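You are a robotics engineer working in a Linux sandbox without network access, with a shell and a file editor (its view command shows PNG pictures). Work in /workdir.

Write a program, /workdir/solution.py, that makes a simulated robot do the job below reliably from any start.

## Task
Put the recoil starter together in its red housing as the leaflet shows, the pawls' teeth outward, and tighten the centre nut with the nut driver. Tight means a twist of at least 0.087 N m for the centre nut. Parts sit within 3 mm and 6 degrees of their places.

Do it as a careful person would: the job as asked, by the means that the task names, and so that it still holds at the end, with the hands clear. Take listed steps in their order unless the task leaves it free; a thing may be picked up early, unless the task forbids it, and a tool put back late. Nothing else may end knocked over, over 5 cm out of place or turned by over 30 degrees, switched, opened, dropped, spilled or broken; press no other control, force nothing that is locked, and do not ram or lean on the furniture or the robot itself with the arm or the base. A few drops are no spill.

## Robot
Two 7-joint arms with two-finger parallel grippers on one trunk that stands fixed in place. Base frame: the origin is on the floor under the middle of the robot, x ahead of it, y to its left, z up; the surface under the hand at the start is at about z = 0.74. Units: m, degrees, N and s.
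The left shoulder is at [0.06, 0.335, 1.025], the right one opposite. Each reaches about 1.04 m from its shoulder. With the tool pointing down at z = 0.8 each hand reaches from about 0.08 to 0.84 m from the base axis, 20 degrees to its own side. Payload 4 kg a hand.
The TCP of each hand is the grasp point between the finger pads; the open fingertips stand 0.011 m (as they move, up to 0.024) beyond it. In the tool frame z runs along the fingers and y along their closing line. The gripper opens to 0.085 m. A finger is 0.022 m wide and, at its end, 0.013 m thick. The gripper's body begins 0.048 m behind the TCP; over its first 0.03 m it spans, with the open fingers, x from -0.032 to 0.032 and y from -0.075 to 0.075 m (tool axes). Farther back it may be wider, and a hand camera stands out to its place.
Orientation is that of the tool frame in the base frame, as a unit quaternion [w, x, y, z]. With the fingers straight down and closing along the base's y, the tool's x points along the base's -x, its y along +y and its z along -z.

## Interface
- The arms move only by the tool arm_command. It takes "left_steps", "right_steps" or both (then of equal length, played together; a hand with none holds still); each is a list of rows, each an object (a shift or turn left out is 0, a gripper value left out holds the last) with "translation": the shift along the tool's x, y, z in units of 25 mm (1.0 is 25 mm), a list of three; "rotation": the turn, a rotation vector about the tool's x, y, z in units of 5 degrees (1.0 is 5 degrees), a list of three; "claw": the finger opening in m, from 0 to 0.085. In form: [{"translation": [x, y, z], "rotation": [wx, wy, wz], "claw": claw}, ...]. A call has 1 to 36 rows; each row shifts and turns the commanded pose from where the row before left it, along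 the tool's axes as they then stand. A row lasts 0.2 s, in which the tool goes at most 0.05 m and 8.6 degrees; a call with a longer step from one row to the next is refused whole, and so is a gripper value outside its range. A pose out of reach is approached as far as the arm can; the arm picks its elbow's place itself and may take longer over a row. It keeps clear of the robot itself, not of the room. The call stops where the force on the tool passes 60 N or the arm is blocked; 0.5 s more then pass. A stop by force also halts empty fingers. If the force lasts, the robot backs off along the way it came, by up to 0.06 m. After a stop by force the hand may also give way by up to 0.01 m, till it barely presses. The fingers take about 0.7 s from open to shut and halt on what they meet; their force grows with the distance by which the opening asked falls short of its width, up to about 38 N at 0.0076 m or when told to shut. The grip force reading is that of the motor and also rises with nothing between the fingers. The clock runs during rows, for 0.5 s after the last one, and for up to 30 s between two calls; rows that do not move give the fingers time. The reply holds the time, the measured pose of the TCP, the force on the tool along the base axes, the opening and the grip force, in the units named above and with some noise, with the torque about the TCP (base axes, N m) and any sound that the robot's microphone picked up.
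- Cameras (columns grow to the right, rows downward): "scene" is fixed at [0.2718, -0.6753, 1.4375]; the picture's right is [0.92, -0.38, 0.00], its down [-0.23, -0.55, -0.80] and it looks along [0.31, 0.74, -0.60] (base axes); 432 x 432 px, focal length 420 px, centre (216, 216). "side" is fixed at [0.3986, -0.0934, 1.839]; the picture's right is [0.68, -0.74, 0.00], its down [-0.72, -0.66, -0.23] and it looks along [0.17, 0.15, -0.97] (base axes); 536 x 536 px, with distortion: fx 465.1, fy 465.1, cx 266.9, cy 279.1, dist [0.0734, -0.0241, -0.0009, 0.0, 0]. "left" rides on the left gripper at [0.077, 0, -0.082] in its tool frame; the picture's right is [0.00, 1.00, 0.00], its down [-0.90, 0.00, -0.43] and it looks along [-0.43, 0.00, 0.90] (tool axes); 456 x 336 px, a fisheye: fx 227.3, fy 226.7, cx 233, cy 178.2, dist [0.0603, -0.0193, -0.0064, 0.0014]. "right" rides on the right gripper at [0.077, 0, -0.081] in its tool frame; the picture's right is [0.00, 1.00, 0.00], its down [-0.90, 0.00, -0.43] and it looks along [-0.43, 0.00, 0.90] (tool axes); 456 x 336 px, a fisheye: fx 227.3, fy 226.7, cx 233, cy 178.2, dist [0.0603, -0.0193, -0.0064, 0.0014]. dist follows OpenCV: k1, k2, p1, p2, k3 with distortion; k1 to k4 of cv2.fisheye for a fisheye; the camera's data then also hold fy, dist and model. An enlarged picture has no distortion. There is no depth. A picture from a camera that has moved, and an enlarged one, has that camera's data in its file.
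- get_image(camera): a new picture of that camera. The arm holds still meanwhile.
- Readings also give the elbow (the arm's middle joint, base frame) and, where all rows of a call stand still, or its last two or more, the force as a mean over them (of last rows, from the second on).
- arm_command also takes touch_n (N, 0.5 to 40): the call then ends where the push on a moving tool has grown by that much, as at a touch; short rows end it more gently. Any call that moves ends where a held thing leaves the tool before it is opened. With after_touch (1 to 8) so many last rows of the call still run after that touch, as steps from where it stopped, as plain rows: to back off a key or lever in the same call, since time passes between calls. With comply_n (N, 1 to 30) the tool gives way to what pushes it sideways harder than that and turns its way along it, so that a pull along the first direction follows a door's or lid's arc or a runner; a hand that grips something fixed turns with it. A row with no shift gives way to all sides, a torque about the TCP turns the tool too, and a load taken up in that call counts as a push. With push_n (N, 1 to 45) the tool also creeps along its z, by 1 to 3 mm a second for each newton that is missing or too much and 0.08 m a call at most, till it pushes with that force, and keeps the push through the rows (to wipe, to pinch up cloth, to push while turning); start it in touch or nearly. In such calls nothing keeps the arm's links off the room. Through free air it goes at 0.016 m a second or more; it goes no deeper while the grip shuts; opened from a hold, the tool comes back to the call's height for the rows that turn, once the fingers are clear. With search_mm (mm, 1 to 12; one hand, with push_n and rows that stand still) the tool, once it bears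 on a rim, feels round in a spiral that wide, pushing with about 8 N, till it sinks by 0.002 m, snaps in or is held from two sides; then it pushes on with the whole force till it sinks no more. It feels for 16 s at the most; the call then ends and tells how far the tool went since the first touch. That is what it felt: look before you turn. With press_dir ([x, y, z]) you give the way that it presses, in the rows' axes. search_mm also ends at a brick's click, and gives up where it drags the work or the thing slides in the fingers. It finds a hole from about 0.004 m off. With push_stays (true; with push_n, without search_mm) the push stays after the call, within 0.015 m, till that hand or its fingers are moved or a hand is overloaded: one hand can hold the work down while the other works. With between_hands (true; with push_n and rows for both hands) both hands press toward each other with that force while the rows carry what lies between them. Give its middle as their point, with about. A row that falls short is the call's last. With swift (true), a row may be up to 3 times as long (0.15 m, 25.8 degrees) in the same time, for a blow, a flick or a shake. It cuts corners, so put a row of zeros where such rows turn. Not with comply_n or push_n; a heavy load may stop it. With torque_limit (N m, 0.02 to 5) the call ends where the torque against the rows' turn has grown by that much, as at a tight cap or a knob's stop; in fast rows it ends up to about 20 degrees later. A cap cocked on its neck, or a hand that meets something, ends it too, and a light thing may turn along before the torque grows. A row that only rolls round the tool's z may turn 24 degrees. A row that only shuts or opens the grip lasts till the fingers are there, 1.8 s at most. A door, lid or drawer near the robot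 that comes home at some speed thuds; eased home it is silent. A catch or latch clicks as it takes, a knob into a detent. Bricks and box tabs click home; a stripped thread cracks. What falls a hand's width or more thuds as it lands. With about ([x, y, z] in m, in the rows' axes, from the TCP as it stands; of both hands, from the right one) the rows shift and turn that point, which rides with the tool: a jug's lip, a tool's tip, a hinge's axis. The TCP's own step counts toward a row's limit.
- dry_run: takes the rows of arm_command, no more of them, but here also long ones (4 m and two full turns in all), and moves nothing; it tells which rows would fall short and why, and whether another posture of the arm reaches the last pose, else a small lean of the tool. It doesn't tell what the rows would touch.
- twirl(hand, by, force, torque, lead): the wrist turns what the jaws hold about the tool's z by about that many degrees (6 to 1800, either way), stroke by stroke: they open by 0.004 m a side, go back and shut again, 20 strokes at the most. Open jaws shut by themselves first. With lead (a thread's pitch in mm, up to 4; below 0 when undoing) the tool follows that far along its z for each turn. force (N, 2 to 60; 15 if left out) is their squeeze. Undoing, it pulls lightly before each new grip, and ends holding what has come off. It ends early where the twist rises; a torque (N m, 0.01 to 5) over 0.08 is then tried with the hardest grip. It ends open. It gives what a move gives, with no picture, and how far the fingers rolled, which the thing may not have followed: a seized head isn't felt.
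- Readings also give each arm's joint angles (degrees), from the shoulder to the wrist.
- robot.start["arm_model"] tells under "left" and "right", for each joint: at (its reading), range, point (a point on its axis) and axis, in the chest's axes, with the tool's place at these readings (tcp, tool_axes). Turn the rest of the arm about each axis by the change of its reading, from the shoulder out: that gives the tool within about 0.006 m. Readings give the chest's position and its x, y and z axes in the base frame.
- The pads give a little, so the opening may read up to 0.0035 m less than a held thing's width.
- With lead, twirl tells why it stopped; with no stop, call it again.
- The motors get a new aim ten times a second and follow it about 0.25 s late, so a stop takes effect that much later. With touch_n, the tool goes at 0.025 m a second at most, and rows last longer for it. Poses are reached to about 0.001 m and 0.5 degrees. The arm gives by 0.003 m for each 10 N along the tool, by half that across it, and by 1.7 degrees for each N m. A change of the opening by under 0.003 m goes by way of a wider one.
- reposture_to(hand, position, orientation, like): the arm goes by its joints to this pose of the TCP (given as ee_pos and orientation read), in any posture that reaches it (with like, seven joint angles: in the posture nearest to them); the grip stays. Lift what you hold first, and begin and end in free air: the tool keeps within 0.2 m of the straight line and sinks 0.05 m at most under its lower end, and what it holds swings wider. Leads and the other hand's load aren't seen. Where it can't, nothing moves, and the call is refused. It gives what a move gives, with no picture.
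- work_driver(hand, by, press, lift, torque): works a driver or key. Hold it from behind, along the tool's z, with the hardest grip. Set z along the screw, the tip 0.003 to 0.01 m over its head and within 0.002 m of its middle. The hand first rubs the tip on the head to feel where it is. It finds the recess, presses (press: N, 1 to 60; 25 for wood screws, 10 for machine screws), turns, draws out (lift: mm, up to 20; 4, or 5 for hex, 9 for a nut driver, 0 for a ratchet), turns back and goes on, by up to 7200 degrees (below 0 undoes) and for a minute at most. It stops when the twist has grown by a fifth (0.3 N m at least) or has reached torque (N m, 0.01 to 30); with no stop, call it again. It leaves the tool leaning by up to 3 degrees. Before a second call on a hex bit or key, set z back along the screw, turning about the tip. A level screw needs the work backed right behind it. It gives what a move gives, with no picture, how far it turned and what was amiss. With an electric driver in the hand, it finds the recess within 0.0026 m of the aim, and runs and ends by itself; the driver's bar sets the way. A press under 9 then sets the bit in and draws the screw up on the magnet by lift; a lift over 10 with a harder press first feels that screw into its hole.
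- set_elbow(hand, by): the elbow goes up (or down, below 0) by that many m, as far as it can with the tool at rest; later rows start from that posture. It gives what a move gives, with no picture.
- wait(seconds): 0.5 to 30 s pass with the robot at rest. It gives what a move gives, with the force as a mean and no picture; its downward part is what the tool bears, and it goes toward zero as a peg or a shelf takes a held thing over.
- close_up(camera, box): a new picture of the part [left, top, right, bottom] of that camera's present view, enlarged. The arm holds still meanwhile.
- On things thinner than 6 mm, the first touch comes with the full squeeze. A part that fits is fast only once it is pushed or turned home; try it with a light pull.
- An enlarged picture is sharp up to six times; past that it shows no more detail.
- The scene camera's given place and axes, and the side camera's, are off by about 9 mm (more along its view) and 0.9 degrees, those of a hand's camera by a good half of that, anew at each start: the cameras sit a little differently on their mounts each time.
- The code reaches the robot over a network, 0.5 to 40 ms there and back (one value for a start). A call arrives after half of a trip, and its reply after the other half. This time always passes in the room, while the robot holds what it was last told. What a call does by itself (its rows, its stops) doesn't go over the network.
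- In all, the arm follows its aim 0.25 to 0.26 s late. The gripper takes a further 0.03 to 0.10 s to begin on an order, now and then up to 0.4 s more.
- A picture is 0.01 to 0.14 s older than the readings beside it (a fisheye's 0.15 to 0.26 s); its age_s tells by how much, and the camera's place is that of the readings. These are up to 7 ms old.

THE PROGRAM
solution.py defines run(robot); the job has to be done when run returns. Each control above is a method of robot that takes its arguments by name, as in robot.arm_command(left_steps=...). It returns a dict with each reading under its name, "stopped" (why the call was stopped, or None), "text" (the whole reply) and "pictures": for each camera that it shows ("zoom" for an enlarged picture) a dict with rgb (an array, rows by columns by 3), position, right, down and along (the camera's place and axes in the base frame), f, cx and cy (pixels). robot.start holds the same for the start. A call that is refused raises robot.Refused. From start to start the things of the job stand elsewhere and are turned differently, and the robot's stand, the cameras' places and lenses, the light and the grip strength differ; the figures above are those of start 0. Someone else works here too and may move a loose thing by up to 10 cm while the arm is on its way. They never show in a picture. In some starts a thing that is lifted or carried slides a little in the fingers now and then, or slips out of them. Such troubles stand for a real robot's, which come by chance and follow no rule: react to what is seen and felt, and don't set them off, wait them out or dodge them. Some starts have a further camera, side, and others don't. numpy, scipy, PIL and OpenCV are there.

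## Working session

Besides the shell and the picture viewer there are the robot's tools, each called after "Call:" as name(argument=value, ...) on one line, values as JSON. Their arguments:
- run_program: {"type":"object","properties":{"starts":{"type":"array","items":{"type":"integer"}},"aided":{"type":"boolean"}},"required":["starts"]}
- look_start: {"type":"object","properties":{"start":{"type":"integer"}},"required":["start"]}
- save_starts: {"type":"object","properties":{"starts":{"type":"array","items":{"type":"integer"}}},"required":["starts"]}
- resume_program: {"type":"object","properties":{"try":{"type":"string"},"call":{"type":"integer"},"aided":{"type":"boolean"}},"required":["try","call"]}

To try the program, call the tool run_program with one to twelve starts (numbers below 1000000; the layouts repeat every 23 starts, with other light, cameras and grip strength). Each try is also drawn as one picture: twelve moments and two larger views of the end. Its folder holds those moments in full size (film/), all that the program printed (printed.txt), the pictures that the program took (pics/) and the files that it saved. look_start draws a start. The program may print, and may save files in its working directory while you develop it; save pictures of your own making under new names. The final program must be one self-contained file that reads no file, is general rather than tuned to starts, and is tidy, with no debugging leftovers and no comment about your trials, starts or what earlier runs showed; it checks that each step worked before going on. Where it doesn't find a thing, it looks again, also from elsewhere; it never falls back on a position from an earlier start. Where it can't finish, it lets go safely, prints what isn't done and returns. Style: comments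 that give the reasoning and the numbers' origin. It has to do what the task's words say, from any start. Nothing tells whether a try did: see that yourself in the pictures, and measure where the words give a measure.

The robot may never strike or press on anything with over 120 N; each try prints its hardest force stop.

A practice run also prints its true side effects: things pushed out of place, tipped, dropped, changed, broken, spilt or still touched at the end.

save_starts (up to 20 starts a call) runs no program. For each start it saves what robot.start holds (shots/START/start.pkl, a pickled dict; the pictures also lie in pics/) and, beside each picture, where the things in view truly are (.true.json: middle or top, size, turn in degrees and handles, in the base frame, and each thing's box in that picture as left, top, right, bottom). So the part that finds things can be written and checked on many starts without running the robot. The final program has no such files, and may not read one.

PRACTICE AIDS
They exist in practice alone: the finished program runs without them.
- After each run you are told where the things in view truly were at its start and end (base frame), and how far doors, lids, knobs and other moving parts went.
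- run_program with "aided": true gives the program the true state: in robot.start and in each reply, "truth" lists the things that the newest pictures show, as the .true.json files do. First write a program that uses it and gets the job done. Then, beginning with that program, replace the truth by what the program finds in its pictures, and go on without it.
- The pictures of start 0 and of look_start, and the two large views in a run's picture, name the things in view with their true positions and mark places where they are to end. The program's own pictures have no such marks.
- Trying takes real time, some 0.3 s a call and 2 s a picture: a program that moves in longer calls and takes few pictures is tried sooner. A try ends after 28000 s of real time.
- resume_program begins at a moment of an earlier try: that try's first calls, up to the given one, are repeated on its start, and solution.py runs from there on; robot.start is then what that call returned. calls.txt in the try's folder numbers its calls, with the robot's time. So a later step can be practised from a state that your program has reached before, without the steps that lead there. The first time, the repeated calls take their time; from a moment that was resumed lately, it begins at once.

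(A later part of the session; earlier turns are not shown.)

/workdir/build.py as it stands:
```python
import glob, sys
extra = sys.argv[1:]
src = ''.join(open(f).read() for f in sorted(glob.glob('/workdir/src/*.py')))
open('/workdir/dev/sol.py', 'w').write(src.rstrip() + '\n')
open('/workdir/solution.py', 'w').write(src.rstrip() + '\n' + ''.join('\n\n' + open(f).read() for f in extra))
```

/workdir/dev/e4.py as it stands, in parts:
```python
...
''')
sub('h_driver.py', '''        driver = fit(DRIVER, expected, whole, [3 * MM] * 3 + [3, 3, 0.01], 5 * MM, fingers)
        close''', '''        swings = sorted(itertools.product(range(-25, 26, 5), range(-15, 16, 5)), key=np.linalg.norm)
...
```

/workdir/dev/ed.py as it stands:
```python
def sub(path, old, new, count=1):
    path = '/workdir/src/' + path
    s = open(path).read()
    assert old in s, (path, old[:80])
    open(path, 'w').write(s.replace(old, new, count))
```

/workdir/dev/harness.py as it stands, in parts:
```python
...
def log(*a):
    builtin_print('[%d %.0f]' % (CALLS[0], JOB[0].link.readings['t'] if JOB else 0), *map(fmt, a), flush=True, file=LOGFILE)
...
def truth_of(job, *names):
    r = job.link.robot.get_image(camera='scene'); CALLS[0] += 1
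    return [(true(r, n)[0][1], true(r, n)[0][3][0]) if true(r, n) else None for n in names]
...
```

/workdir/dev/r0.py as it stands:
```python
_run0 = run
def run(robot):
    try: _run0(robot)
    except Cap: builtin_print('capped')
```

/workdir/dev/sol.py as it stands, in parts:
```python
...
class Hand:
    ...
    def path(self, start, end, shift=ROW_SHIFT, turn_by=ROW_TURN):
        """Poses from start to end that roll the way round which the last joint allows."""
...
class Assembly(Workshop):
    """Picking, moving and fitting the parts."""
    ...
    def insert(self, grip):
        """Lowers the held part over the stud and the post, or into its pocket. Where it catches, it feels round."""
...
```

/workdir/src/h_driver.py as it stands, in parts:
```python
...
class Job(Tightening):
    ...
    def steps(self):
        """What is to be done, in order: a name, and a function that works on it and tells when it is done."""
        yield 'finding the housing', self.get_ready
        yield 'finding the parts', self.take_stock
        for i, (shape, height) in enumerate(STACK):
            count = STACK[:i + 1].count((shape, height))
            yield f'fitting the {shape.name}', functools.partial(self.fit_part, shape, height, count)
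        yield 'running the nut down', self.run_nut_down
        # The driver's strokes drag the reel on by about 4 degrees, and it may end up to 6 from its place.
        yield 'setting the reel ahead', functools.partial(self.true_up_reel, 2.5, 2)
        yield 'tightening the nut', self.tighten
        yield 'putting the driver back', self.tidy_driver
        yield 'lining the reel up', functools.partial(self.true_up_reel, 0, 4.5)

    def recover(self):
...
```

```bash
cd /workdir && grep -v "^\s*$" runs/063_start22/log.txt | cut -c1-190 | head -120
```

```text
[29 55] calibration [0.6049, 0.0, 0.7559] 9.95 0.169 [17, 17, 17, 17, 17, 17, 17, 17, 17, 17, 17, 18]
[29 55]     right [-4.78 -0.56  3.61] [-0.5  -0.28 -0.38]
[29 55]     left [ 6.15  1.91 -3.69] [-0.34 -0.18  0.06]
[29 55]        right [-0.16  0.14] [0.07 0.09]
[29 55]        right [0.43 0.09] [0.13 0.1 ]
[29 55]        right [-0.16 -0.45] [0.2  0.25]
[29 55]        right [-0.03 -0.05] [0.09 0.18]
[29 55]        right [0.17 0.  ] [0.15 0.14]
[29 55]        right [-0.09  0.07] [0.17 0.1 ]
[29 55]        left [0.18 0.25] [0.07 0.1 ]
[29 55]        left [-0.18 -0.25] [0.11 0.12]
[29 55]        left [-0.14  0.14] [0.31 0.41]
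[29 55]        left [0.04 0.82] [0.08 0.15]
[29 55]        left [ 0.09 -0.48] [0.17 0.09]
[29 55]        left [-0.08 -0.08] [0.16 0.2 ]
[29 55] CHECKPOINT 14 cpu 4
[60 78] confirm holder [4.67 1.74 4.   1.59]
[60 78]   ribs [0.05, -0.02]
[65 110] inspect rope reel 0.88 [0.5704, 0.2434, 0.7548] 0 0 [([0.571, 0.243, 0.755], -4.0, 0)] 
[70 125] inspect guide plate 0.93 [0.7713, -0.3032, 0.7459] 0 0 [([0.771, -0.304, 0.746], -27.0, 0)] 
[75 134]   coils 0.9584
[75 134] inspect spring cassette 0.83 [0.8468, 0.2821, 0.7459] 0 0 [([0.847, 0.282, 0.746], -75.0, 0)] 
[75 134] confirm nut driver [1.83]
[80 152] inspect blue washer 0.93 [0.6349, -0.2069, 0.7664] 0 0 [([0.635, -0.207, 0.766], -84.0, 0)] 
[84 158] inspect steel washer 0.95 [0.6417, -0.2668, 0.7649] 0 0 [([0.642, -0.267, 0.765], -84.0, 0)] 
[88 177] inspect pawl 0.9 [0.5303, -0.3081, 0.7631] 0 0 [([0.53, -0.309, 0.763], -109.0, 0), ([0.759, -0.148, 0.747], 71.0, 0)] 
[92 204] inspect pawl 0.84 [0.7588, -0.1483, 0.7474] 0 0 [([0.53, -0.309, 0.763], -109.0, 0), ([0.759, -0.148, 0.747], 71.0, 0)] 
[96 220]   leaning? 0.3 0.29 18 [0.6498, -0.3272, 0.7637]
[96 220] inspect friction spring 0.0 [0.6504, -0.327, 0.7574] 0 3 [([0.693, -0.231, 0.75], -84.0, 90)] 
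[100 236] inspect friction spring 0.72 [0.6936, -0.2308, 0.75] 1 0 [([0.693, -0.231, 0.75], -84.0, 90)] 
[104 246] inspect centre nut 0.0 [0.4218, -0.0922, 0.7614] 1 1 [([0.645, -0.121, 0.742], 172.0, 0)] 
[108 251] inspect centre nut 0.78 [0.6449, -0.1212, 0.7423] 0 0 [([0.645, -0.121, 0.742], 172.0, 0)] 
[108 251] stock 
      housing [0.605, 0.0, 0.788] rest 0
      leaflet [1.059, -0.005, 0.831] rest 0
      holder [0.591, -0.272, 0.752] rest 0
      rope reel [0.57, 0.243, 0.755] rest 0
      guide plate [0.771, -0.303, 0.746] rest 0
      spring cassette [0.847, 0.282, 0.746] rest 0
      nut driver [0.805, 0.007, 0.754] rest 0
      blue washer [0.635, -0.207, 0.766] rest 0
      steel washer [0.642, -0.267, 0.765] rest 0
      pawl [0.53, -0.308, 0.763] rest 0
      pawl [0.759, -0.148, 0.747] rest 0
      friction spring [0.694, -0.231, 0.75] rest 1
      centre nut [0.645, -0.121, 0.742] rest 0
[108 251] CHECKPOINT 13 cpu 113
[111 260] hover spring cassette 0.79 [ 0.31 -0.31 -0.  ]
[115 265] grip spring cassette [-0.43  0.19 -0.25] -0.7
[117 269] inhand spring cassette 0.76 [0.6669, 0.1679, 0.9768] [-0.29  2.64  0.41] [0.607, -0.0016, 0.8482] [([0.607, -0.002, 0.848], -101.0, 0)]
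[123 277] insert spring cassette [0. 0.] 10.1 11.0 [-0.5 -0.9 -0.8] [-0.15  0.22]
[129 282] seat spring cassette 0.94 [ 0.48 -0.45 -0.35] 0.8 -0.2 [0.0, 0.0] [([0.605, -0.001, 0.762], -98.0, 0)]
[129 282] CHECKPOINT 12 cpu 115
[132 292] hover blue washer 0.95 [ 0.61 -0.9   0.  ]
[137 297] grip blue washer [0.39 0.92 0.24] -0.1
[139 300] inhand blue washer 0.87 [0.13 0.18 0.89] [-0.1  -0.54 -0.02] [0.6027, 0.0011, 0.8444] [([0.602, 0.001, 0.845], -63.0, 0)]
[145 308] insert blue washer [0. 0.] 0.5 1.4 [ 0.  -0.8 -0.8] [ 0.6  -0.21]
[151 314] seat blue washer 0.94 [-0.29 -0.19  0.15] 0.6 0.2 [0.3, 0.28] [([0.605, 0.0, 0.77], -65.0, 0)]
[151 314] CHECKPOINT 11 cpu 116
[154 322] hover rope reel 0.84 [ 0.42 -0.19 -0.01]
[158 327] grip rope reel [-0.28 -0.39  0.09] 0.3
[160 332] inhand rope reel 0.82 [0.06 0.24 0.37] [ 0.09  0.01 -0.24] [0.6051, 0.0018, 0.8596] [([0.605, 0.002, 0.86], -88.0, 0)]
[166 339] insert rope reel [0. 0.] -0.2 0.0 [-1.1  0.5 -0.8] [-0.06 -1.24]
[172 348] seat rope reel 0.88 [-0.1  -0.93  0.13] 0.3 -0.3 [0.0, 0.0] [([0.605, -0.001, 0.788], -88.0, 0)]
[172 348] CHECKPOINT 10 cpu 117
[175 355] hover pawl 0.9 [-0.17 -0.57  0.  ]
[179 359] grip pawl [-0.19 -0.46 -0.75] 0.1
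[181 363] inhand pawl 0.76 [-0.26  0.08  0.05] [ 0.12 -2.42 -0.19] [0.6048, -0.0348, 0.8184] [([0.604, -0.035, 0.819], -89.0, 0), ([0.759, -0.148, 0.747], 71.0, 0)]
[185 367] insert pawl [0. 0.] 0.2 0.0 [-0.6 -0.3  0.9] [ 0.36 -0.  ]
[191 375] seat pawl 0.89 [0.38 0.98 0.21] 1.0 -0.0 [0.3, 0.3] [([0.606, -0.032, 0.805], -89.0, 0), ([0.759, -0.148, 0.747], 71.0, 0)]
[191 375] CHECKPOINT 9 cpu 117
[191 375] relocate pawl False right [0.5782, -0.2431, 0.7559]
[193 378] hover pawl 0.91 [-0.04  0.25 -0.  ]
[197 383] grip pawl [ 0.1   0.52 -0.87] 0.7
[199 386] inhand pawl 0.86 [ 0.34 -0.28  1.25] [-0.3   0.8  -2.88] [0.5814, -0.2397, 0.7757] [([0.606, -0.032, 0.805], -89.0, 0), ([0.581, -0.239, 0.777], 43.0, 1)]
[209 396] inspect pawl 0.89 [0.5817, -0.2388, 0.7634] 0 0 [([0.606, -0.032, 0.805], -89.0, 0), ([0.582, -0.239, 0.763], 40.0, 0)] 
[211 402] hover pawl 0.89 [ 0.38 -0.26 -0.  ]
[216 408] grip pawl [ 0.04 -0.52 -0.7 ] 0.0
[218 412] inhand pawl 0.76 [-0.38  0.07  0.25] [ 0.11 -2.02  0.09] [0.6033, 0.0288, 0.818] [([0.606, -0.032, 0.805], -89.0, 0), ([0.603, 0.029, 0.818], 92.0, 0)]
[222 415] insert pawl [0. 0.] 0.7 0.0 [-0.6  0.8  2.6] [0.37 1.49]
[228 424] seat pawl 0.79 [1.94 1.18 0.71] 1.4 -1.6 [0.3, 0.3] [([0.607, -0.032, 0.805], -89.0, 0), ([0.606, 0.032, 0.805], 90.0, 0)]
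[228 424] CHECKPOINT 8 cpu 120
[228 424] relocate friction spring True right [0.5768, -0.2425, 0.7602]
[230 431] hover friction spring 0.75 [-0.34 -0.39 -0.  ]
[234 435] grip friction spring [ 0.54 -0.17 -0.93] 0.7
[236 441] inhand friction spring 0.84 [-0.2   0.18  0.23] [-0.01 -0.63  0.04] [0.5771, -0.2397, 0.7814] [([0.577, -0.24, 0.782], 127.0, 155)]
[247 458] inspect friction spring 0.88 [0.5773, -0.2449, 0.7619] 0 0 [([0.577, -0.245, 0.762], 124.0, 180)] 
[249 461] hover friction spring 0.88 [0.2  0.01 0.  ]
[253 466] grip friction spring [-0.13  0.24 -0.06] 0.1
[255 469] inhand friction spring 0.75 [-0.14  0.13 -0.03] [ 0.05 -1.12 -0.  ] [0.6043, 0.0009, 0.8495] [([0.604, 0.001, 0.85], 113.0, 180)]
[261 475] insert friction spring [0. 0.] 0.8 0.0 [-0.2 -0.4  0. ] [ 0.02 -0.68]
[267 482] seat friction spring 0.87 [-0.46 -0.19  0.74] 0.5 0.2 [0.28, 0.28] [([0.605, 0.0, 0.809], 112.0, 180)]
[267 482] CHECKPOINT 7 cpu 122
[269 486] hover guide plate 0.92 [-0.16  0.18  0.  ]
[275 492] grip guide plate [0.8241, -0.0167, 0.9352] 0.3
[277 496] inhand guide plate 0.85 [-0.08  0.06 -0.06] [-0.1   1.02  0.02] [0.6051, 0.0016, 0.8493] [([0.605, 0.001, 0.849], -2.0, 0)]
[282 501] insert guide plate [0. 0.] 0.5 0.0 [ 0.   1.2 -1. ] [ 0.26 -0.59]
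[288 507] seat guide plate 0.92 [ 0.35 -0.18 -0.57] 0.5 -5.3 [0.0, 0.0] [([0.605, -0.001, 0.821], -2.0, 0)]
[288 507] CHECKPOINT 6 cpu 124
[290 510] hover steel washer 0.92 [ 0.01  0.13 -0.  ]
[294 514] grip steel washer [ 0.27 -0.41  0.  ] -0.5
[296 518] inhand steel washer 0.8 [-0.02  0.07  0.28] [0.12 0.95 0.04] [0.6039, -0.0001, 0.845] [([0.604, 0.0, 0.845], -63.0, 1)]
[300 522]   stop arm_command stopped in row 2 (right hand): the force on the tool changed
[300 522] insert steel washer [0. 0.] 2.8 3.1 [-0.9 -0.7  0.7] [ 0.34 -0.51]
[306 528] seat steel washer 0.94 [ 0.01  0.32 -1.11] 1.4 0.2 [0.3, 0.3] [([0.605, 0.0, 0.828], -63.0, 0)]
[306 528] CHECKPOINT 5 cpu 125
[306 528] relocate centre nut False right [0.701, -0.16, 0.7399]
[308 534] hover centre nut 0.7 [ 0.42 -0.04 -0.  ]
[312 538] grip centre nut [ 0.24 -0.49  0.16] -1.3
[314 541] inhand centre nut 0.44 [-0.36 -0.05 -0.71] [-0.22 -6.27 -0.56] [0.7009, -0.1601, 0.7587] [([0.701, -0.16, 0.759], 139.0, 2)]
[316 544]   stop arm_command stopped in row 4 (right hand): the force on the tool changed
[323 554] inspect centre nut 0.75 [0.701, -0.1596, 0.7423] 0 0 [([0.701, -0.16, 0.742], 140.0, 0)] 
[325 558] hover centre nut 0.76 [ 0.01  0.15 -0.  ]
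[330 562] grip centre nut [ 0.2  -0.26 -0.25] 0.3
[332 566] inhand centre nut 0.74 [ 0.05  0.03 -0.05] [0.02 2.47 0.03] [0.6053, -0.0001, 0.8461] [([0.605, 0.0, 0.846], 90.0, 1)]
[336 569] insert centre nut [0. 0.] 0.1 0.0 [0.5 0.4 0. ] [-0.03 -0.11]
[337 570]   stop arm_command stopped in row 2 (right hand): the force on the tool changed
[338 574] nut start -1.3182 [-0.8 -1.1  2.5] -80.2
[339 576]   stop arm_command stopped in row 6 (right hand): the force on the tool changed
[339 576]   pull True -1.3187 [ 0.2 -0.1 -2.3]
```

```bash
cd /workdir && grep -v "^\s*$" runs/063_start22/log.txt | cut -c1-230 | tail -n +121; for d in runs/05[3-9]* runs/06*; do echo $d $(grep -h "\] reel" $d/log.txt 2>/dev/null | awk '{printf "%s ", $5}'); done
```

```text
[341 621] twirl 1.7 {'fingers rolled': 612.0, 'strokes': 4} [ 1.18  1.05 21.45]
[349 636] nut 0.76 [ 0.07  0.14 -4.63] 48.7385 [([0.605, 0.0, 0.835], 78.0, 0)]
[354 690] twirl 2 {'fingers rolled': 720.0, 'strokes': 5} [-0.02 -0.05 17.75]
[355 750] twirl 1.97 {'fingers rolled': 543.0, 'strokes': 6} [-0.12 -0.25 17.25]
[357 774]   stop twirl the twist at the wrist rose to the torque asked for
[357 774] twirl 0.46 {'stopped': 'the twist at the wrist rose to the torque asked for', 'fingers rolled': 69.0, 'strokes': 3} [-0.12 -0.35 16.95]
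[359 785]   stop twirl the twist at the wrist rose to the torque asked for
[359 785] twirl 0.26 {'stopped': 'the twist at the wrist rose to the torque asked for', 'fingers rolled': 2.0, 'strokes': 2} [ 0.08 -0.45 16.95]
[366 797] nut 0.71 [-0.22 -0.02 -7.24] 25.8185 [([0.605, 0.0, 0.831], 177.0, 0)]
[366 797] CHECKPOINT 4 cpu 130
[370 801] reel 0.81 -2.8 [([0.606, 0.0, 0.788], -93.0, 0)]
[382 819] reel 0.84 3.2 [([0.606, 0.0, 0.788], -87.0, 0)]
[382 819] CHECKPOINT 3 cpu 134
[387 830] inspect driver 0.69 [0.8047, 0.0069, 0.754] 115.0766 [([0.806, 0.006, 0.755], -65.0, 0)]
[387 830] work left [ 0.    0.   12.75] 0.0 (58.39581883887943, -17.60418116112057) [0.8047, 0.0069, 0.754]
[389 840] hover nut driver 0.75 [ 1.08  0.79 -0.  ]
[394 846] grip nut driver [ 0.34 -0.09  0.18] -0.4
[400 860] whole 0.74 [-0.06  0.32 -0.  ]
[402 860] sight 0.75 [0.62, 0.69] [0.61, 0.55] tip [ 1.77  0.15 -1.29] nut [ 0.19  0.48 -7.87] 32 neck [ 0.45  0.29 15.75] 0.0276 
[406 864]   stop arm_command stopped in row 1 (left hand): the force on the tool changed 
[413 876]   hook 52:[0.8 0.4 0.1] 50:[0.  0.5 0.1] 42:[-0.6  0.5 -0.2] 34:[-0.5 -0.2 -0.2] 26:[-0.9 -0.4 -1.3] 18:[-1.4 -0.8 -3.6] 15:[-1.2  0.2 -4.4]
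[415 878] stroke 15 -18 -18 None [ 0.  -1.4 -5.8] [-0.18, 0.05, 0.05]
[418 881] try True False [(146.0, 0.828), (-62.0, 0.827), (-8.0, 0.815), (-88.0, 0.773)]
[421 884] whole 0.76 [ 0.4  -0.11 -0.  ]
[423 884] sight 0.77 [0.62, 0.7] [0.56, 0.54] tip [0.39 1.11 0.13] nut [ 0.05  0.41 -8.  ] 57 neck [ 0.29  0.37 15.79] 0.0275 
[427 890]   stop arm_command stopped in row 1 (left hand): the force on the tool changed 
[432 897]   hook 59:[ 0.6 -0.  -0.6] 57:[ 0.5 -0.3 -0.3] 49:[-0.2 -0.5 -2. ] 41:[-0.9 -0.6 -3.6] 38:[-0.2 -0.6 -4.5]
[434 901] stroke 38 -18 -18 None [ 2.8  1.6 -4.7] [0.2, -0.29, 0.07]
[437 903] try True False [(86.0, 0.828), (-67.0, 0.826), (-12.0, 0.814), (-89.0, 0.773)]
[440 907] whole 0.75 [0.79 0.22 0.  ]
[442 907] sight 0.77 [0.62, 0.7] [0.55, 0.56] tip [-0.44  1.96  0.25] nut [ 0.1   0.41 -8.13] 57 neck [ 0.05  0.34 15.74] 0.0275 
[446 912]   stop arm_command stopped in row 1 (left hand): the force on the tool changed 
[450 918]   hook 59:[ 1.1 -0.1 -0.2] 57:[ 0.5  0.1 -0.2] 49:[-0.1  0.1 -2.3] 46:[ 0.2  0.3 -4.3]
[452 923] stroke 46 -17 -18 None [ 0.5 -0.4 -4.7] [-0.08, 0.05, 0.11]
[455 925] try True False [(25.0, 0.828), (-71.0, 0.826), (-16.0, 0.814), (-91.0, 0.773)]
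[458 929] whole 0.73 [ 0.14  0.76 -0.  ]
[460 929] sight 0.75 [0.61, 0.69] [0.55, 0.56] tip [-1.76  0.49  0.32] nut [ 0.02  0.38 -8.17] 54 neck [-0.26  0.46 15.68] 0.0275 
[464 934]   stop arm_command stopped in row 1 (left hand): the force on the tool changed 
[469 942]   hook 59:[ 0.8 -0.2 -0.3] 57:[ 0.3  0.  -0.4] 49:[-0.3 -0.3 -2.1] 41:[-0.3 -0.6 -3.8] 38:[-0.3 -0.6 -3.9]
[471 945]   stop arm_command stopped in row 7 (left hand): the torque grew by the amount asked; the commanded pose is now the measured one
[471 945] stroke 38 -5 -18 stopped in row 7 (left hand): the torque grew by t [-0.9  0.3 -2.2] [0.09, 0.11, 0.0]
[473 947]   stop arm_command stopped in row 3 (left hand): the torque grew by the amount asked; the commanded pose is now the measured one
[473 947] stroke -1 -7 -18 stopped in row 3 (left hand): the torque grew by t [ 1.1  0.6 -1.5] [0.05, -0.12, -0.01]
[476 949] try True True [(-25.0, 0.828), (-78.0, 0.826), (-22.0, 0.814), (-94.0, 0.772)]
[480 965]   stop arm_command stopped in row 12 (left hand): the force on the tool changed
[482 967] CHECKPOINT 2 cpu 141
[486 975] inspect driver 0.69 [0.8058, 0.0097, 0.754] 115.3102 [([0.807, 0.009, 0.755], -65.0, 0)]
[486 975] driver off 0.0021 0.329
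[486 975] CHECKPOINT 1 cpu 143
[490 981] reel 0.8 -3.5 [([0.606, 0.0, 0.788], -94.0, 0)]
[490 981] CHECKPOINT 0 cpu 145
[490 981] !! The starter is assembled and its nut is tight.
runs/053_start12 -2.1 3.3 -2.3
runs/053_start13 -2.4 3.6 -0.8
runs/053_start14 -0.2 3.4
runs/053_start15 1.3 -4.8 -2.2
runs/054_start14
runs/055_start14 -1.6 3.4
runs/056_start14
runs/057_start14
runs/058_start16 -3.6 3.3 -0.9
runs/058_start17 -4.4 0.1 2.8 -0.5
runs/059_start18 -2.3 2.6 -2.0
runs/059_start19 -1.4 3.2 -0.8
runs/060_start20
runs/060_start21
runs/060_start22
runs/061_start21
runs/063_start22 -2.8 3.2 -3.5
```

View /workdir/runs/063_start22/film.png

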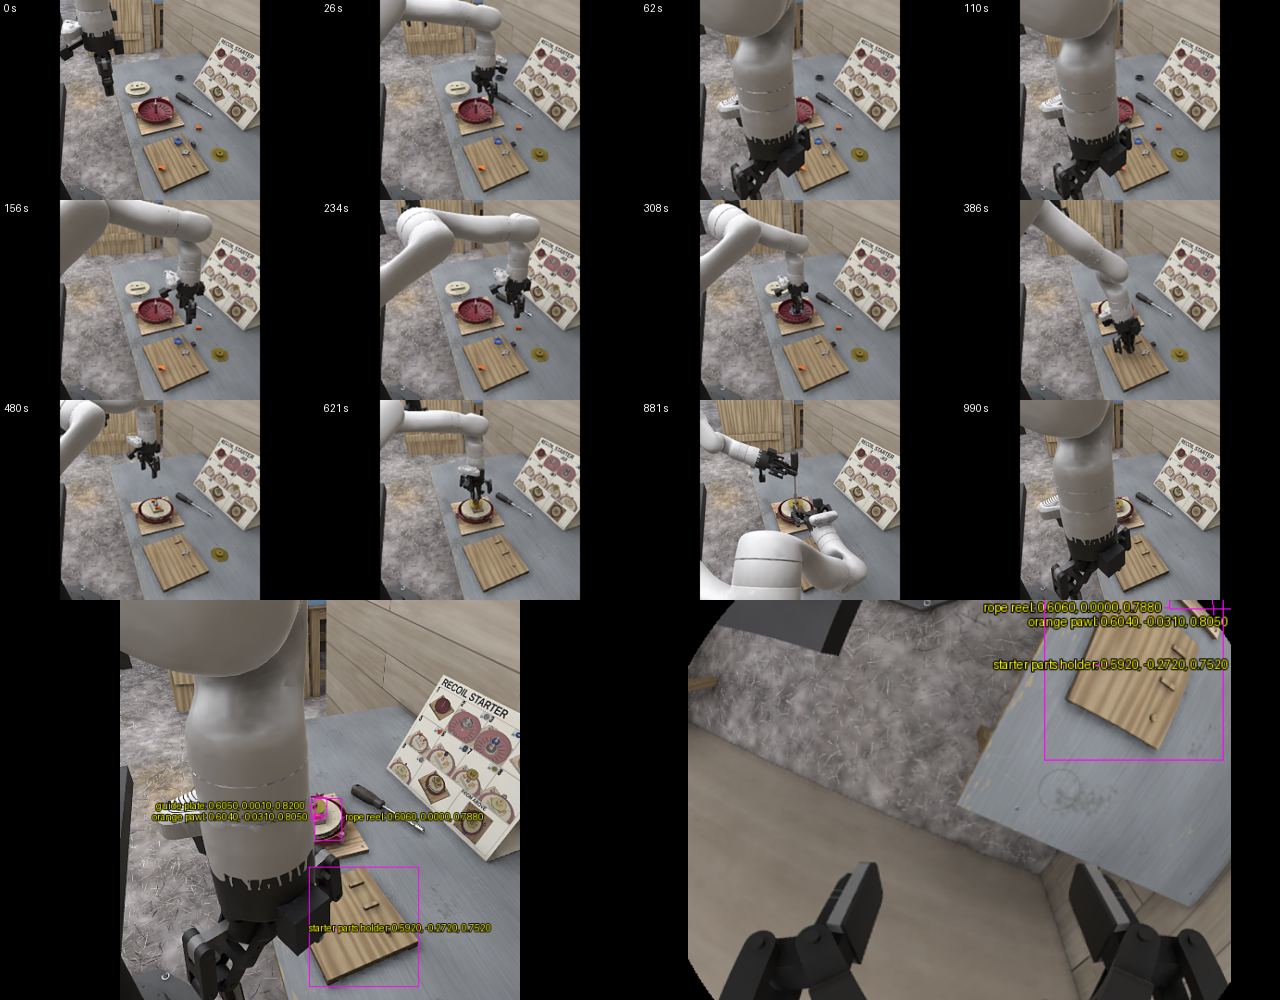

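```bash
cd /workdir && grep -v "^\s*$" runs/053_start15/log.txt | cut -c1-230 | tail -n 22; grep -h "truly, at the end" -r runs/*/printed.txt 2>/dev/null | head -3; ls runs/063_start22 | head -30
```

```text
[363 809] sight 0.76 [0.59, 0.69] [0.58, 0.51] tip [-0.02  0.24 -0.13] nut [-0.29 -0.02 -7.77] 54 neck [-0.67 -0.14 24.12] 0.0266 
[367 814]   stop arm_command stopped in row 1 (left hand): the force on the tool changed 
[372 822]   hook 55:[ 1.7  0.1 -0.6] 53:[ 0.7  0.4 -0.6] 45:[-0.7  0.3 -1.9] 37:[-1.1 -0.1 -4. ] 34:[-0.7  0.4 -4.3]
[374 825] stroke 34 -21 -21 None [-2.4 -1.  -1.4] [-0.03, 0.23, 0.2]
[377 828] try True False [None, None, None, None]
[380 831] whole 0.78 [0.29 0.8  0.01]
[382 831] sight 0.78 [0.67, 0.66] [0.61, 0.51] tip [-1.49  0.75 -0.21] nut [-0.33  0.1  -8.12] 58 neck [-0.65  0.03 24.61] 0.0266 
[391 844]   hook 55:[ 1.   0.2 -0.7] 53:[ 0.9 -0.2 -0.5] 45:[-0.7  0.4 -1.6] 37:[-2.  -0.6 -3.5] 34:[-1.5  1.  -4.2]
[393 847]   stop arm_command stopped in row 7 (left hand): the torque grew by the amount asked; the commanded pose is now the measured one
[393 847] stroke 34 -8 -21 stopped in row 7 (left hand): the torque grew by t [ 0.7  0.1 -0.4] [-0.03, -0.01, -0.01]
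[395 849]   stop arm_command stopped in row 3 (left hand): the torque grew by the amount asked; the commanded pose is now the measured one
[395 849] stroke -4 -12 -21 stopped in row 3 (left hand): the torque grew by t [ 0.   0.  -2.3] [-0.09, 0.04, -0.07]
[398 851] try True True [None, None, None, None]
[402 866]   stop arm_command stopped in row 12 (left hand): the force on the tool changed
[404 868] CHECKPOINT 2 cpu 148
[409 880] inspect driver 0.69 [0.8072, -0.1242, 0.754] 93.0252 []
[409 880] driver off 0.0026 1.1646
[409 880] CHECKPOINT 1 cpu 152
[413 889] reel 0.83 -4.8 []
[424 907] reel 0.84 -2.2 []
[424 907] CHECKPOINT 0 cpu 157
[424 907] !! The starter is assembled and its nut is tight.
calls.txt
film
film.png
kept_402.pkl
kept_423.pkl
kept_442.pkl
kept_460.pkl
log.txt
look_100.pkl
look_104.pkl
look_108.pkl
look_209.pkl
look_247.pkl
look_323.pkl
look_65.pkl
look_70.pkl
look_75.pkl
look_80.pkl
look_84.pkl
look_88.pkl
look_92.pkl
look_96.pkl
pics
printed.txt
solution.py
state_108.pkl
state_129.pkl
state_151.pkl
state_172.pkl
state_191.pkl
```

```bash
cd /workdir && cat > /tmp/e3.py <<'EOF'
import sys
sys.path.insert(0, '/workdir/dev')
from ed import sub
sub('h_driver.py', """        # The driver's strokes drag the reel on by about 4 degrees, and it may end up to 6 from its place.
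        yield 'setting the reel ahead', functools.partial(self.true_up_reel, 2.5, 2)
""", """        # The driver's strokes drag the reel on by 3 to 7 degrees.
        yield 'setting the reel ahead', functools.partial(self.true_up_reel, 4, 1.5)
""")
sub('h_driver.py', """        yield 'lining the reel up', functools.partial(self.true_up_reel, 0, 4.5)
""", """        # 32 mm from the post and with 1.6 mm of play, the pawls are within 3 mm if the reel is within 2.5 degrees.
        yield 'lining the reel up', functools.partial(self.true_up_reel, 0, 2.5)
""")
EOF
python3 /tmp/e3.py; cat > dev/r19.py <<'EOF'
_true_up = Assembly.true_up_reel
def _true_up2(self, offset, tolerance):
    log('before', truth_of(self, 'centre nut', 'steel', 'plate', 'reel'))
    return _true_up(self, -1 if offset else 0, tolerance)
Assembly.true_up_reel = _true_up2
EOF
python3 build.py dev/harness.py dev/r0.py dev/r19.py
```

```text
(no output)
```

Call:
run_program(starts=[21], aided=true)

```text
start 21: the program ran to its end; ended at 1008 s after 512 calls; force stops 0; side effects: none; picture: runs/064_start21/film.png
truly, at the start (base frame, m): spring cassette middle [0.74, 0.227, 0.746], turned 28.0 degrees; blue thrust washer middle [0.637, -0.218, 0.766], turned -102.0 degrees; rope reel middle [0.577, 0.255, 0.755], turned 42.0 degrees; orange pawl middle [0.691, -0.417, 0.747], turned -90.0 degrees; orange pawl middle [0.784, -0.214, 0.747], turned -26.0 degrees; friction spring middle [0.836, -0.222, 0.746], turned 7.0 degrees; guide plate middle [0.777, -0.353, 0.746], turned -77.0 degrees; steel washer middle [0.624, -0.277, 0.765], turned -102.0 degrees; centre nut middle [0.545, -0.36, 0.758], turned -153.0 degrees; starter parts holder middle [0.575, -0.266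, 0.752], turned -102.0 degrees
truly, at the end (base frame, m): spring cassette middle [0.604, 0.0, 0.762], turned 10.0 degrees; blue thrust washer middle [0.604, 0.0, 0.77], turned -83.0 degrees; rope reel middle [0.605, 0.001, 0.788], turned 88.0 degrees; orange pawl middle [0.604, -0.031, 0.805], turned -92.0 degrees; orange pawl middle [0.605, 0.032, 0.805], turned 88.0 degrees; friction spring middle [0.604, -0.001, 0.808], turned 95.0 degrees; guide plate middle [0.604, 0.0, 0.82], turned -55.0 degrees; steel washer middle [0.604, 0.0, 0.827], turned -87.0 degrees; centre nut middle [0.605, 0.0, 0.831], turned 51.0 degrees; starter parts holder middle [0.575, -0.266, 0.752], turned -102.0 degrees
[213] Trying again, as the fingers did not close on the pawl as planned.
[259] Trying again, as the pawl was not where it was thought to be.
[508] The starter is assembled and its nut is tight.
```

```bash
cd /workdir && grep -v "^\s*$" runs/064_start21/log.txt | cut -c1-200 | awk -F'[][ ]' '($2>=195 && $2<=300) || $2>=375' | grep -v "hook\|whole\|sight\|stop arm"; head -20 runs/064_start21/log.txt | cut -c1-160
```

```text
[196 369] insert pawl [0. 0.] 0.2 0.0 [ 0.3 -0.2  1.1] [1.11 0.85]
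[202 377] seat pawl 0.88 [0.67 1.22 0.63] 2.0 0.6 [0.3, 0.3] [([0.607, -0.031, 0.805], -88.0, 0), ([0.722, -0.26, 0.747], -60.0, 0)]
[202 377] CHECKPOINT 9 cpu 111
[206 381] inspect pawl 0.9 [0.7225, -0.26, 0.7475] 0 0 [([0.607, -0.031, 0.805], -88.0, 0), ([0.722, -0.26, 0.747], -60.0, 0)] 
[208 386] hover pawl 0.91 [ 0.18 -0.13 -0.  ]
[212 390] grip pawl [-1.04 -0.19  0.02] -11.1
[213 391] !! Trying again, as the fingers did not close on the pawl as planned.
[219 398] inspect pawl 0.0 [0.7195, -0.2612, 0.7399] 5 4 [([0.607, -0.031, 0.805], -88.0, 0), ([0.718, -0.336, 0.747], -76.0, 0)] 
[250 419] confirm holder [4.51 1.92 4.3  1.96]
[250 419]   ribs [0.07, -0.0]
[250 419] confirm nut driver [1.31]
[255 456] inspect pawl 0.91 [0.7177, -0.3356, 0.7475] 0 0 [([0.607, -0.031, 0.805], -88.0, 0), ([0.718, -0.336, 0.747], -76.0, 0)] 
[259 476]   leaning? 0.3 0.49 28 [0.4435, -0.0856, 0.7365]
[259 476] inspect centre nut 0.0 [0.4295, -0.1009, 0.7449] 1 0 [([0.545, -0.36, 0.758], -153.0, 0)] 
[259 476] stock 
[259 476] !! Trying again, as the pawl was not where it was thought to be.
[263 486] hover pawl 0.91 [ 0.09 -0.08 -0.  ]
[267 490] grip pawl [ 0.32 -0.1   0.11] 0.1
[269 498] inhand pawl 0.81 [-0.46  0.07  0.08] [ 0.16 -0.07  0.24] [0.6052, 0.0327, 0.818] [([0.607, -0.031, 0.805], -88.0, 0), ([0.605, 0.033, 0.818], 92.0, 0)]
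[273 501] insert pawl [0. 0.] 0.8 0.0 [0.  0.1 0.5] [-0.12  0.1 ]
[280 514] seat pawl 0.75 [-0.49 -0.26  1.46] 2.6 -0.3 [0.3, 0.3] [([0.607, -0.031, 0.805], -88.0, 0), ([0.604, 0.032, 0.805], 92.0, 0)]
[280 514] CHECKPOINT 8 cpu 182
[284 518] inspect friction spring 0.85 [0.8361, -0.222, 0.746] 0 0 [([0.836, -0.222, 0.746], 7.0, 0)] 
[286 521] hover friction spring 0.86 [-0.06 -0.01  0.  ]
[292 526] grip friction spring [0.43 0.78 0.09] -0.3
[295 537] inhand friction spring 0.81 [-0.08  0.1   0.01] [ 0.32 -0.72 -0.35] [0.6051, -0.0003, 0.8506] [([0.605, 0.0, 0.85], 105.0, 0)]
[376 637] nut start -2.2575 [-3.1 -0.1  3.7] -73.1
[377 639]   pull True -2.1558 [-1.6  1.3 -6.3]
[379 684] twirl 1.7 {'fingers rolled': 612.0, 'strokes': 5} [-0.06  0.24 21.27]
[387 698] nut 0.75 [-0.17 -0.02 -3.7 ] 46.3352 [([0.605, 0.0, 0.835], 139.0, 0)]
[392 752] twirl 2 {'fingers rolled': 720.0, 'strokes': 5} [-0.36 -0.06 18.87]
[393 815]   stop twirl the twist at the wrist rose to the torque asked for
[393 815] twirl 2 {'stopped': 'the twist at the wrist rose to the torque asked for', 'fingers rolled': 631.0, 'strokes': 6} [-0.56 -0.26 16.77]
[394 826]   stop twirl the twist at the wrist rose to the torque asked for
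[394 826] twirl 1.14 {'stopped': 'the twist at the wrist rose to the torque asked for', 'fingers rolled': 17.0, 'strokes': 2} [-0.56 -0.16 16.77]
[400 837] nut 0.74 [-0.2  -0.21 -7.01] 38.199 [([0.605, 0.0, 0.831], -169.0, 0)]
[400 837] CHECKPOINT 4 cpu 188
[401 837] before [(-169.0, 0.828), (-75.0, 0.827), (-43.0, 0.815), (90.0, 0.773)]
[405 841] reel 0.86 0.2 [([0.605, 0.0, 0.788], 90.0, 0)]
[405 841] CHECKPOINT 3 cpu 190
[410 852] inspect driver 0.71 [0.7766, 0.0117, 0.7541] 95.0849 [([0.779, 0.012, 0.755], -84.0, 0)]
[410 852] work left [ 0.    0.   12.75] 0.0 (58.47908287491562, -17.52091712508438) [0.7766, 0.0117, 0.7541]
[412 862] hover nut driver 0.59 [ 0.47  1.02 -0.  ]
[417 868] grip nut driver [ 0.41  0.17 -0.87] -0.7
[437 902] stroke 28 -18 -18 None [-1.6 -2.3 -3.7] [-0.34, 0.16, -0.02]
[440 905] try True False [(146.0, 0.828), (-78.0, 0.826), (-46.0, 0.814), (89.0, 0.773)]
[456 926] stroke 37 -17 -18 None [-0.9 -1.  -3.7] [-0.13, 0.14, 0.11]
[459 928] try True False [(86.0, 0.828), (-85.0, 0.826), (-53.0, 0.814), (86.0, 0.773)]
[475 948] stroke 37 6 -18 stopped in row 5 (left hand): the torque grew by t [0.3 0.  2.2] [0.03, 0.0, 0.08]
[477 950] stroke 10 5 -18 stopped in row 2 (left hand): the torque grew by t [ 0.3  0.2 -1.5] [-0.06, 0.06, -0.02]
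[480 952] try True True [(46.0, 0.828), (-92.0, 0.826), (-59.0, 0.814), (84.0, 0.773)]
[486 969] CHECKPOINT 2 cpu 196
[490 976] inspect driver 0.7 [0.7761, 0.0091, 0.7541] 95.7374 [([0.777, 0.008, 0.755], -84.0, 0)]
[490 976] driver off 0.0039 0.5277
[490 976] CHECKPOINT 1 cpu 199
[491 976] before [None, (-92.0, 0.826), (-59.0, 0.814), (84.0, 0.773)]
[495 983] reel 0.84 -6.2 [([0.605, 0.001, 0.788], 84.0, 0)]
[504 995] before [(51.0, 0.828), (-87.0, 0.826), (-55.0, 0.814), (88.0, 0.773)]
[508 1001] reel 0.8 -1.4 [([0.605, 0.001, 0.788], 88.0, 0)]
[508 1001] CHECKPOINT 0 cpu 202
[508 1001] !! The starter is assembled and its nut is tight.
[29 55] CHECKPOINT 14 cpu 4
[60 78] confirm holder [4.55 1.87 4.36 1.8 ]
[60 78]   ribs [0.05, -0.0]
[65 109] inspect rope reel 0.89 [0.5772, 0.2554, 0.7549] 0 0 [([0.577, 0.255, 0.755], 42.0, 0)] 
[70 124] inspect guide plate 0.94 [0.7768, -0.3531, 0.746] 0 0 [([0.777, -0.353, 0.746], -77.0, 0)] 
[75 134]   coils 0.9761
[75 134] inspect spring cassette 0.91 [0.7403, 0.2277, 0.746] 0 0 [([0.74, 0.227, 0.746], 28.0, 0)] 
[75 134] confirm nut driver [1.3]
[80 149] inspect blue washer 0.94 [0.6371, -0.2178, 0.7665] 0 0 [([0.637, -0.218, 0.766], -102.0, 0)] 
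[84 155] inspect steel washer 0.95 [0.6245, -0.2766, 0.765] 0 0 [([0.624, -0.277, 0.765], -102.0, 0)] 
[88 181] inspect pawl 0.91 [0.7839, -0.2142, 0.7475] 0 0 [([0.691, -0.417, 0.747], -90.0, 0), ([0.784, -0.214, 0.747], -26.0, 0)] 
[92 210] inspect pawl 0.91 [0.691, -0.4169, 0.7475] 0 0 [([0.691, -0.417, 0.747], -90.0, 0), ([0.784, -0.214, 0.747], -26.0, 0)] 
[96 226] inspect friction spring 0.85 [0.8361, -0.2218, 0.746] 0 0 [([0.836, -0.222, 0.746], 7.0, 0)] 
[100 235] inspect centre nut 0.75 [0.5452, -0.3596, 0.7581] 0 0 [([0.545, -0.36, 0.758], -153.0, 0)] 
[100 235] stock 
      housing [0.605, -0.0, 0.788] rest 0
      leaflet [0.995, 0.064, 0.831] rest 0
      holder [0.576, -0.266, 0.752] rest 0
      rope reel [0.577, 0.255, 0.755] rest 0
      guide plate [0.777, -0.353, 0.746] rest 0
```

```bash
cd /workdir && grep -v "^\s*$" runs/064_start21/log.txt | cut -c1-200 | awk -F'[][ ]' '($2>=160 && $2<=195) || ($2>=295 && $2<=375)' | grep -v "stop arm"; sed -n 205,222p runs/064_start21/calls.txt | cut -c1-200; python3 final.py; wc -l solution.py
```

```text
[165 327] seat rope reel 0.91 [-0.5   0.09 -0.18] 0.1 -0.3 [0.0, 0.0] [([0.604, 0.0, 0.788], 92.0, 0)]
[165 327] CHECKPOINT 10 cpu 110
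[165 327] relocate pawl False right [0.7198, -0.2558, 0.74]
[168 336] hover pawl 0.92 [ 0.33 -0.06 -0.  ]
[173 342] grip pawl [ 0.35  0.31 -1.01] 0.3
[175 345] inhand pawl 0.87 [0.26 0.13 2.39] [ 0.07  1.14 -0.11] [0.7226, -0.2603, 0.7608] [([0.691, -0.417, 0.747], -90.0, 0), ([0.722, -0.259, 0.761], -60.0, 0)]
[183 354] hover pawl 0.91 [ 0.11 -0.32 -0.  ]
[187 358] grip pawl [-0.28 -0.59  0.52] 0.1
[189 363] inhand pawl 0.79 [-0.32  0.05  0.41] [ 0.18  0.34 -0.17] [0.6066, -0.0351, 0.8178] [([0.606, -0.035, 0.818], -88.0, 0), ([0.722, -0.26, 0.747], -60.0, 0)]
[193 367] insert pawl [0. 0.] 3.6 0.0 [ 0.3 -0.2 -1. ] [0.57 0.31]
[295 537] inhand friction spring 0.81 [-0.08  0.1   0.01] [ 0.32 -0.72 -0.35] [0.6051, -0.0003, 0.8506] [([0.605, 0.0, 0.85], 105.0, 0)]
[301 543] insert friction spring [0. 0.] -0.1 0.0 [0.8 2.3 2.4] [ 0.03 -0.65]
[308 557] seat friction spring 0.9 [-0.03 -0.6   0.65] 0.5 -0.1 [0.3, 0.3] [([0.605, -0.001, 0.809], 105.0, 0)]
[308 557] CHECKPOINT 7 cpu 183
[312 562] inspect guide plate 0.94 [0.7767, -0.3533, 0.746] 0 0 [([0.777, -0.353, 0.746], -77.0, 0)] 
[314 565] hover guide plate 0.9 [-0.07  0.01  0.  ]
[320 571] grip guide plate [-0.06 -0.69  0.37] 0.4
[322 575] inhand guide plate 0.84 [ 0.19  0.03 -0.1 ] [-0.12  1.1  -0.31] [0.6037, -0.0005, 0.8531] [([0.604, -0.001, 0.853], -39.0, 0)]
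[327 580] insert guide plate [0. 0.] 0.2 0.0 [-0.6  0.   0.6] [-0.54  0.15]
[333 587] seat guide plate 0.95 [-0.12 -0.19 -0.04] 0.4 -2.8 [0.0, 0.0] [([0.605, 0.0, 0.821], -39.0, 0)]
[333 587] CHECKPOINT 6 cpu 185
[337 591] inspect steel washer 0.94 [0.6244, -0.2765, 0.765] 0 0 [([0.624, -0.277, 0.765], -102.0, 0)] 
[339 594] hover steel washer 0.93 [ 0.29 -0.11 -0.  ]
[345 599] grip steel washer [0.28 0.72 0.62] 0.1
[347 603] inhand steel washer 0.82 [0.08 0.05 0.29] [ 0.16 -0.    0.03] [0.6065, -0.0013, 0.844] [([0.606, -0.001, 0.844], -72.0, 1)]
[351 606] insert steel washer [0. 0.] 3.4 3.1 [-1.4  0.4 -0.3] [ 0.53 -0.47]
[357 613] seat steel washer 0.97 [-0.21 -0.11  0.29] 2.2 -0.1 [0.3, 0.2] [([0.605, 0.0, 0.828], -70.0, 0)]
[357 613] CHECKPOINT 5 cpu 186
[361 618] inspect centre nut 0.75 [0.5452, -0.3594, 0.7581] 0 0 [([0.545, -0.36, 0.758], -153.0, 0)] 
[363 620] hover centre nut 0.76 [-0.19 -0.43  0.  ]
[368 625] grip centre nut [ 0.26  0.84 -0.49] -0.0
[370 629] inhand centre nut 0.71 [ 0.02  0.03 -0.07] [0.07 2.25 0.04] [0.6051, 0.0004, 0.8463] [([0.605, 0.0, 0.846], 150.0, 1)]
[374 632] insert centre nut [0. 0.] 1.5 0.0 [-0.3  0.6 -0.7] [-0.3   0.09]
205 381.1 s arm_command
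206 381.1 s close_up
207 385.5 s arm_command
208 385.5 s close_up
209 386.5 s arm_command
210 388.0 s arm_command
211 388.9 s arm_command
212 389.9 s arm_command
213 390.8 s arm_command
214 391.9 s arm_command
215 392.6 s arm_command
216 396.1 s arm_command
217 396.1 s close_up
218 398.1 s arm_command
219 398.1 s close_up
220 402.9 s arm_command
221 402.9 s get_image
222 402.9 s close_up
unbound: set()
unused: set()
attributes set only: set()
long lines: [] lines 2318
2318 solution.py
```

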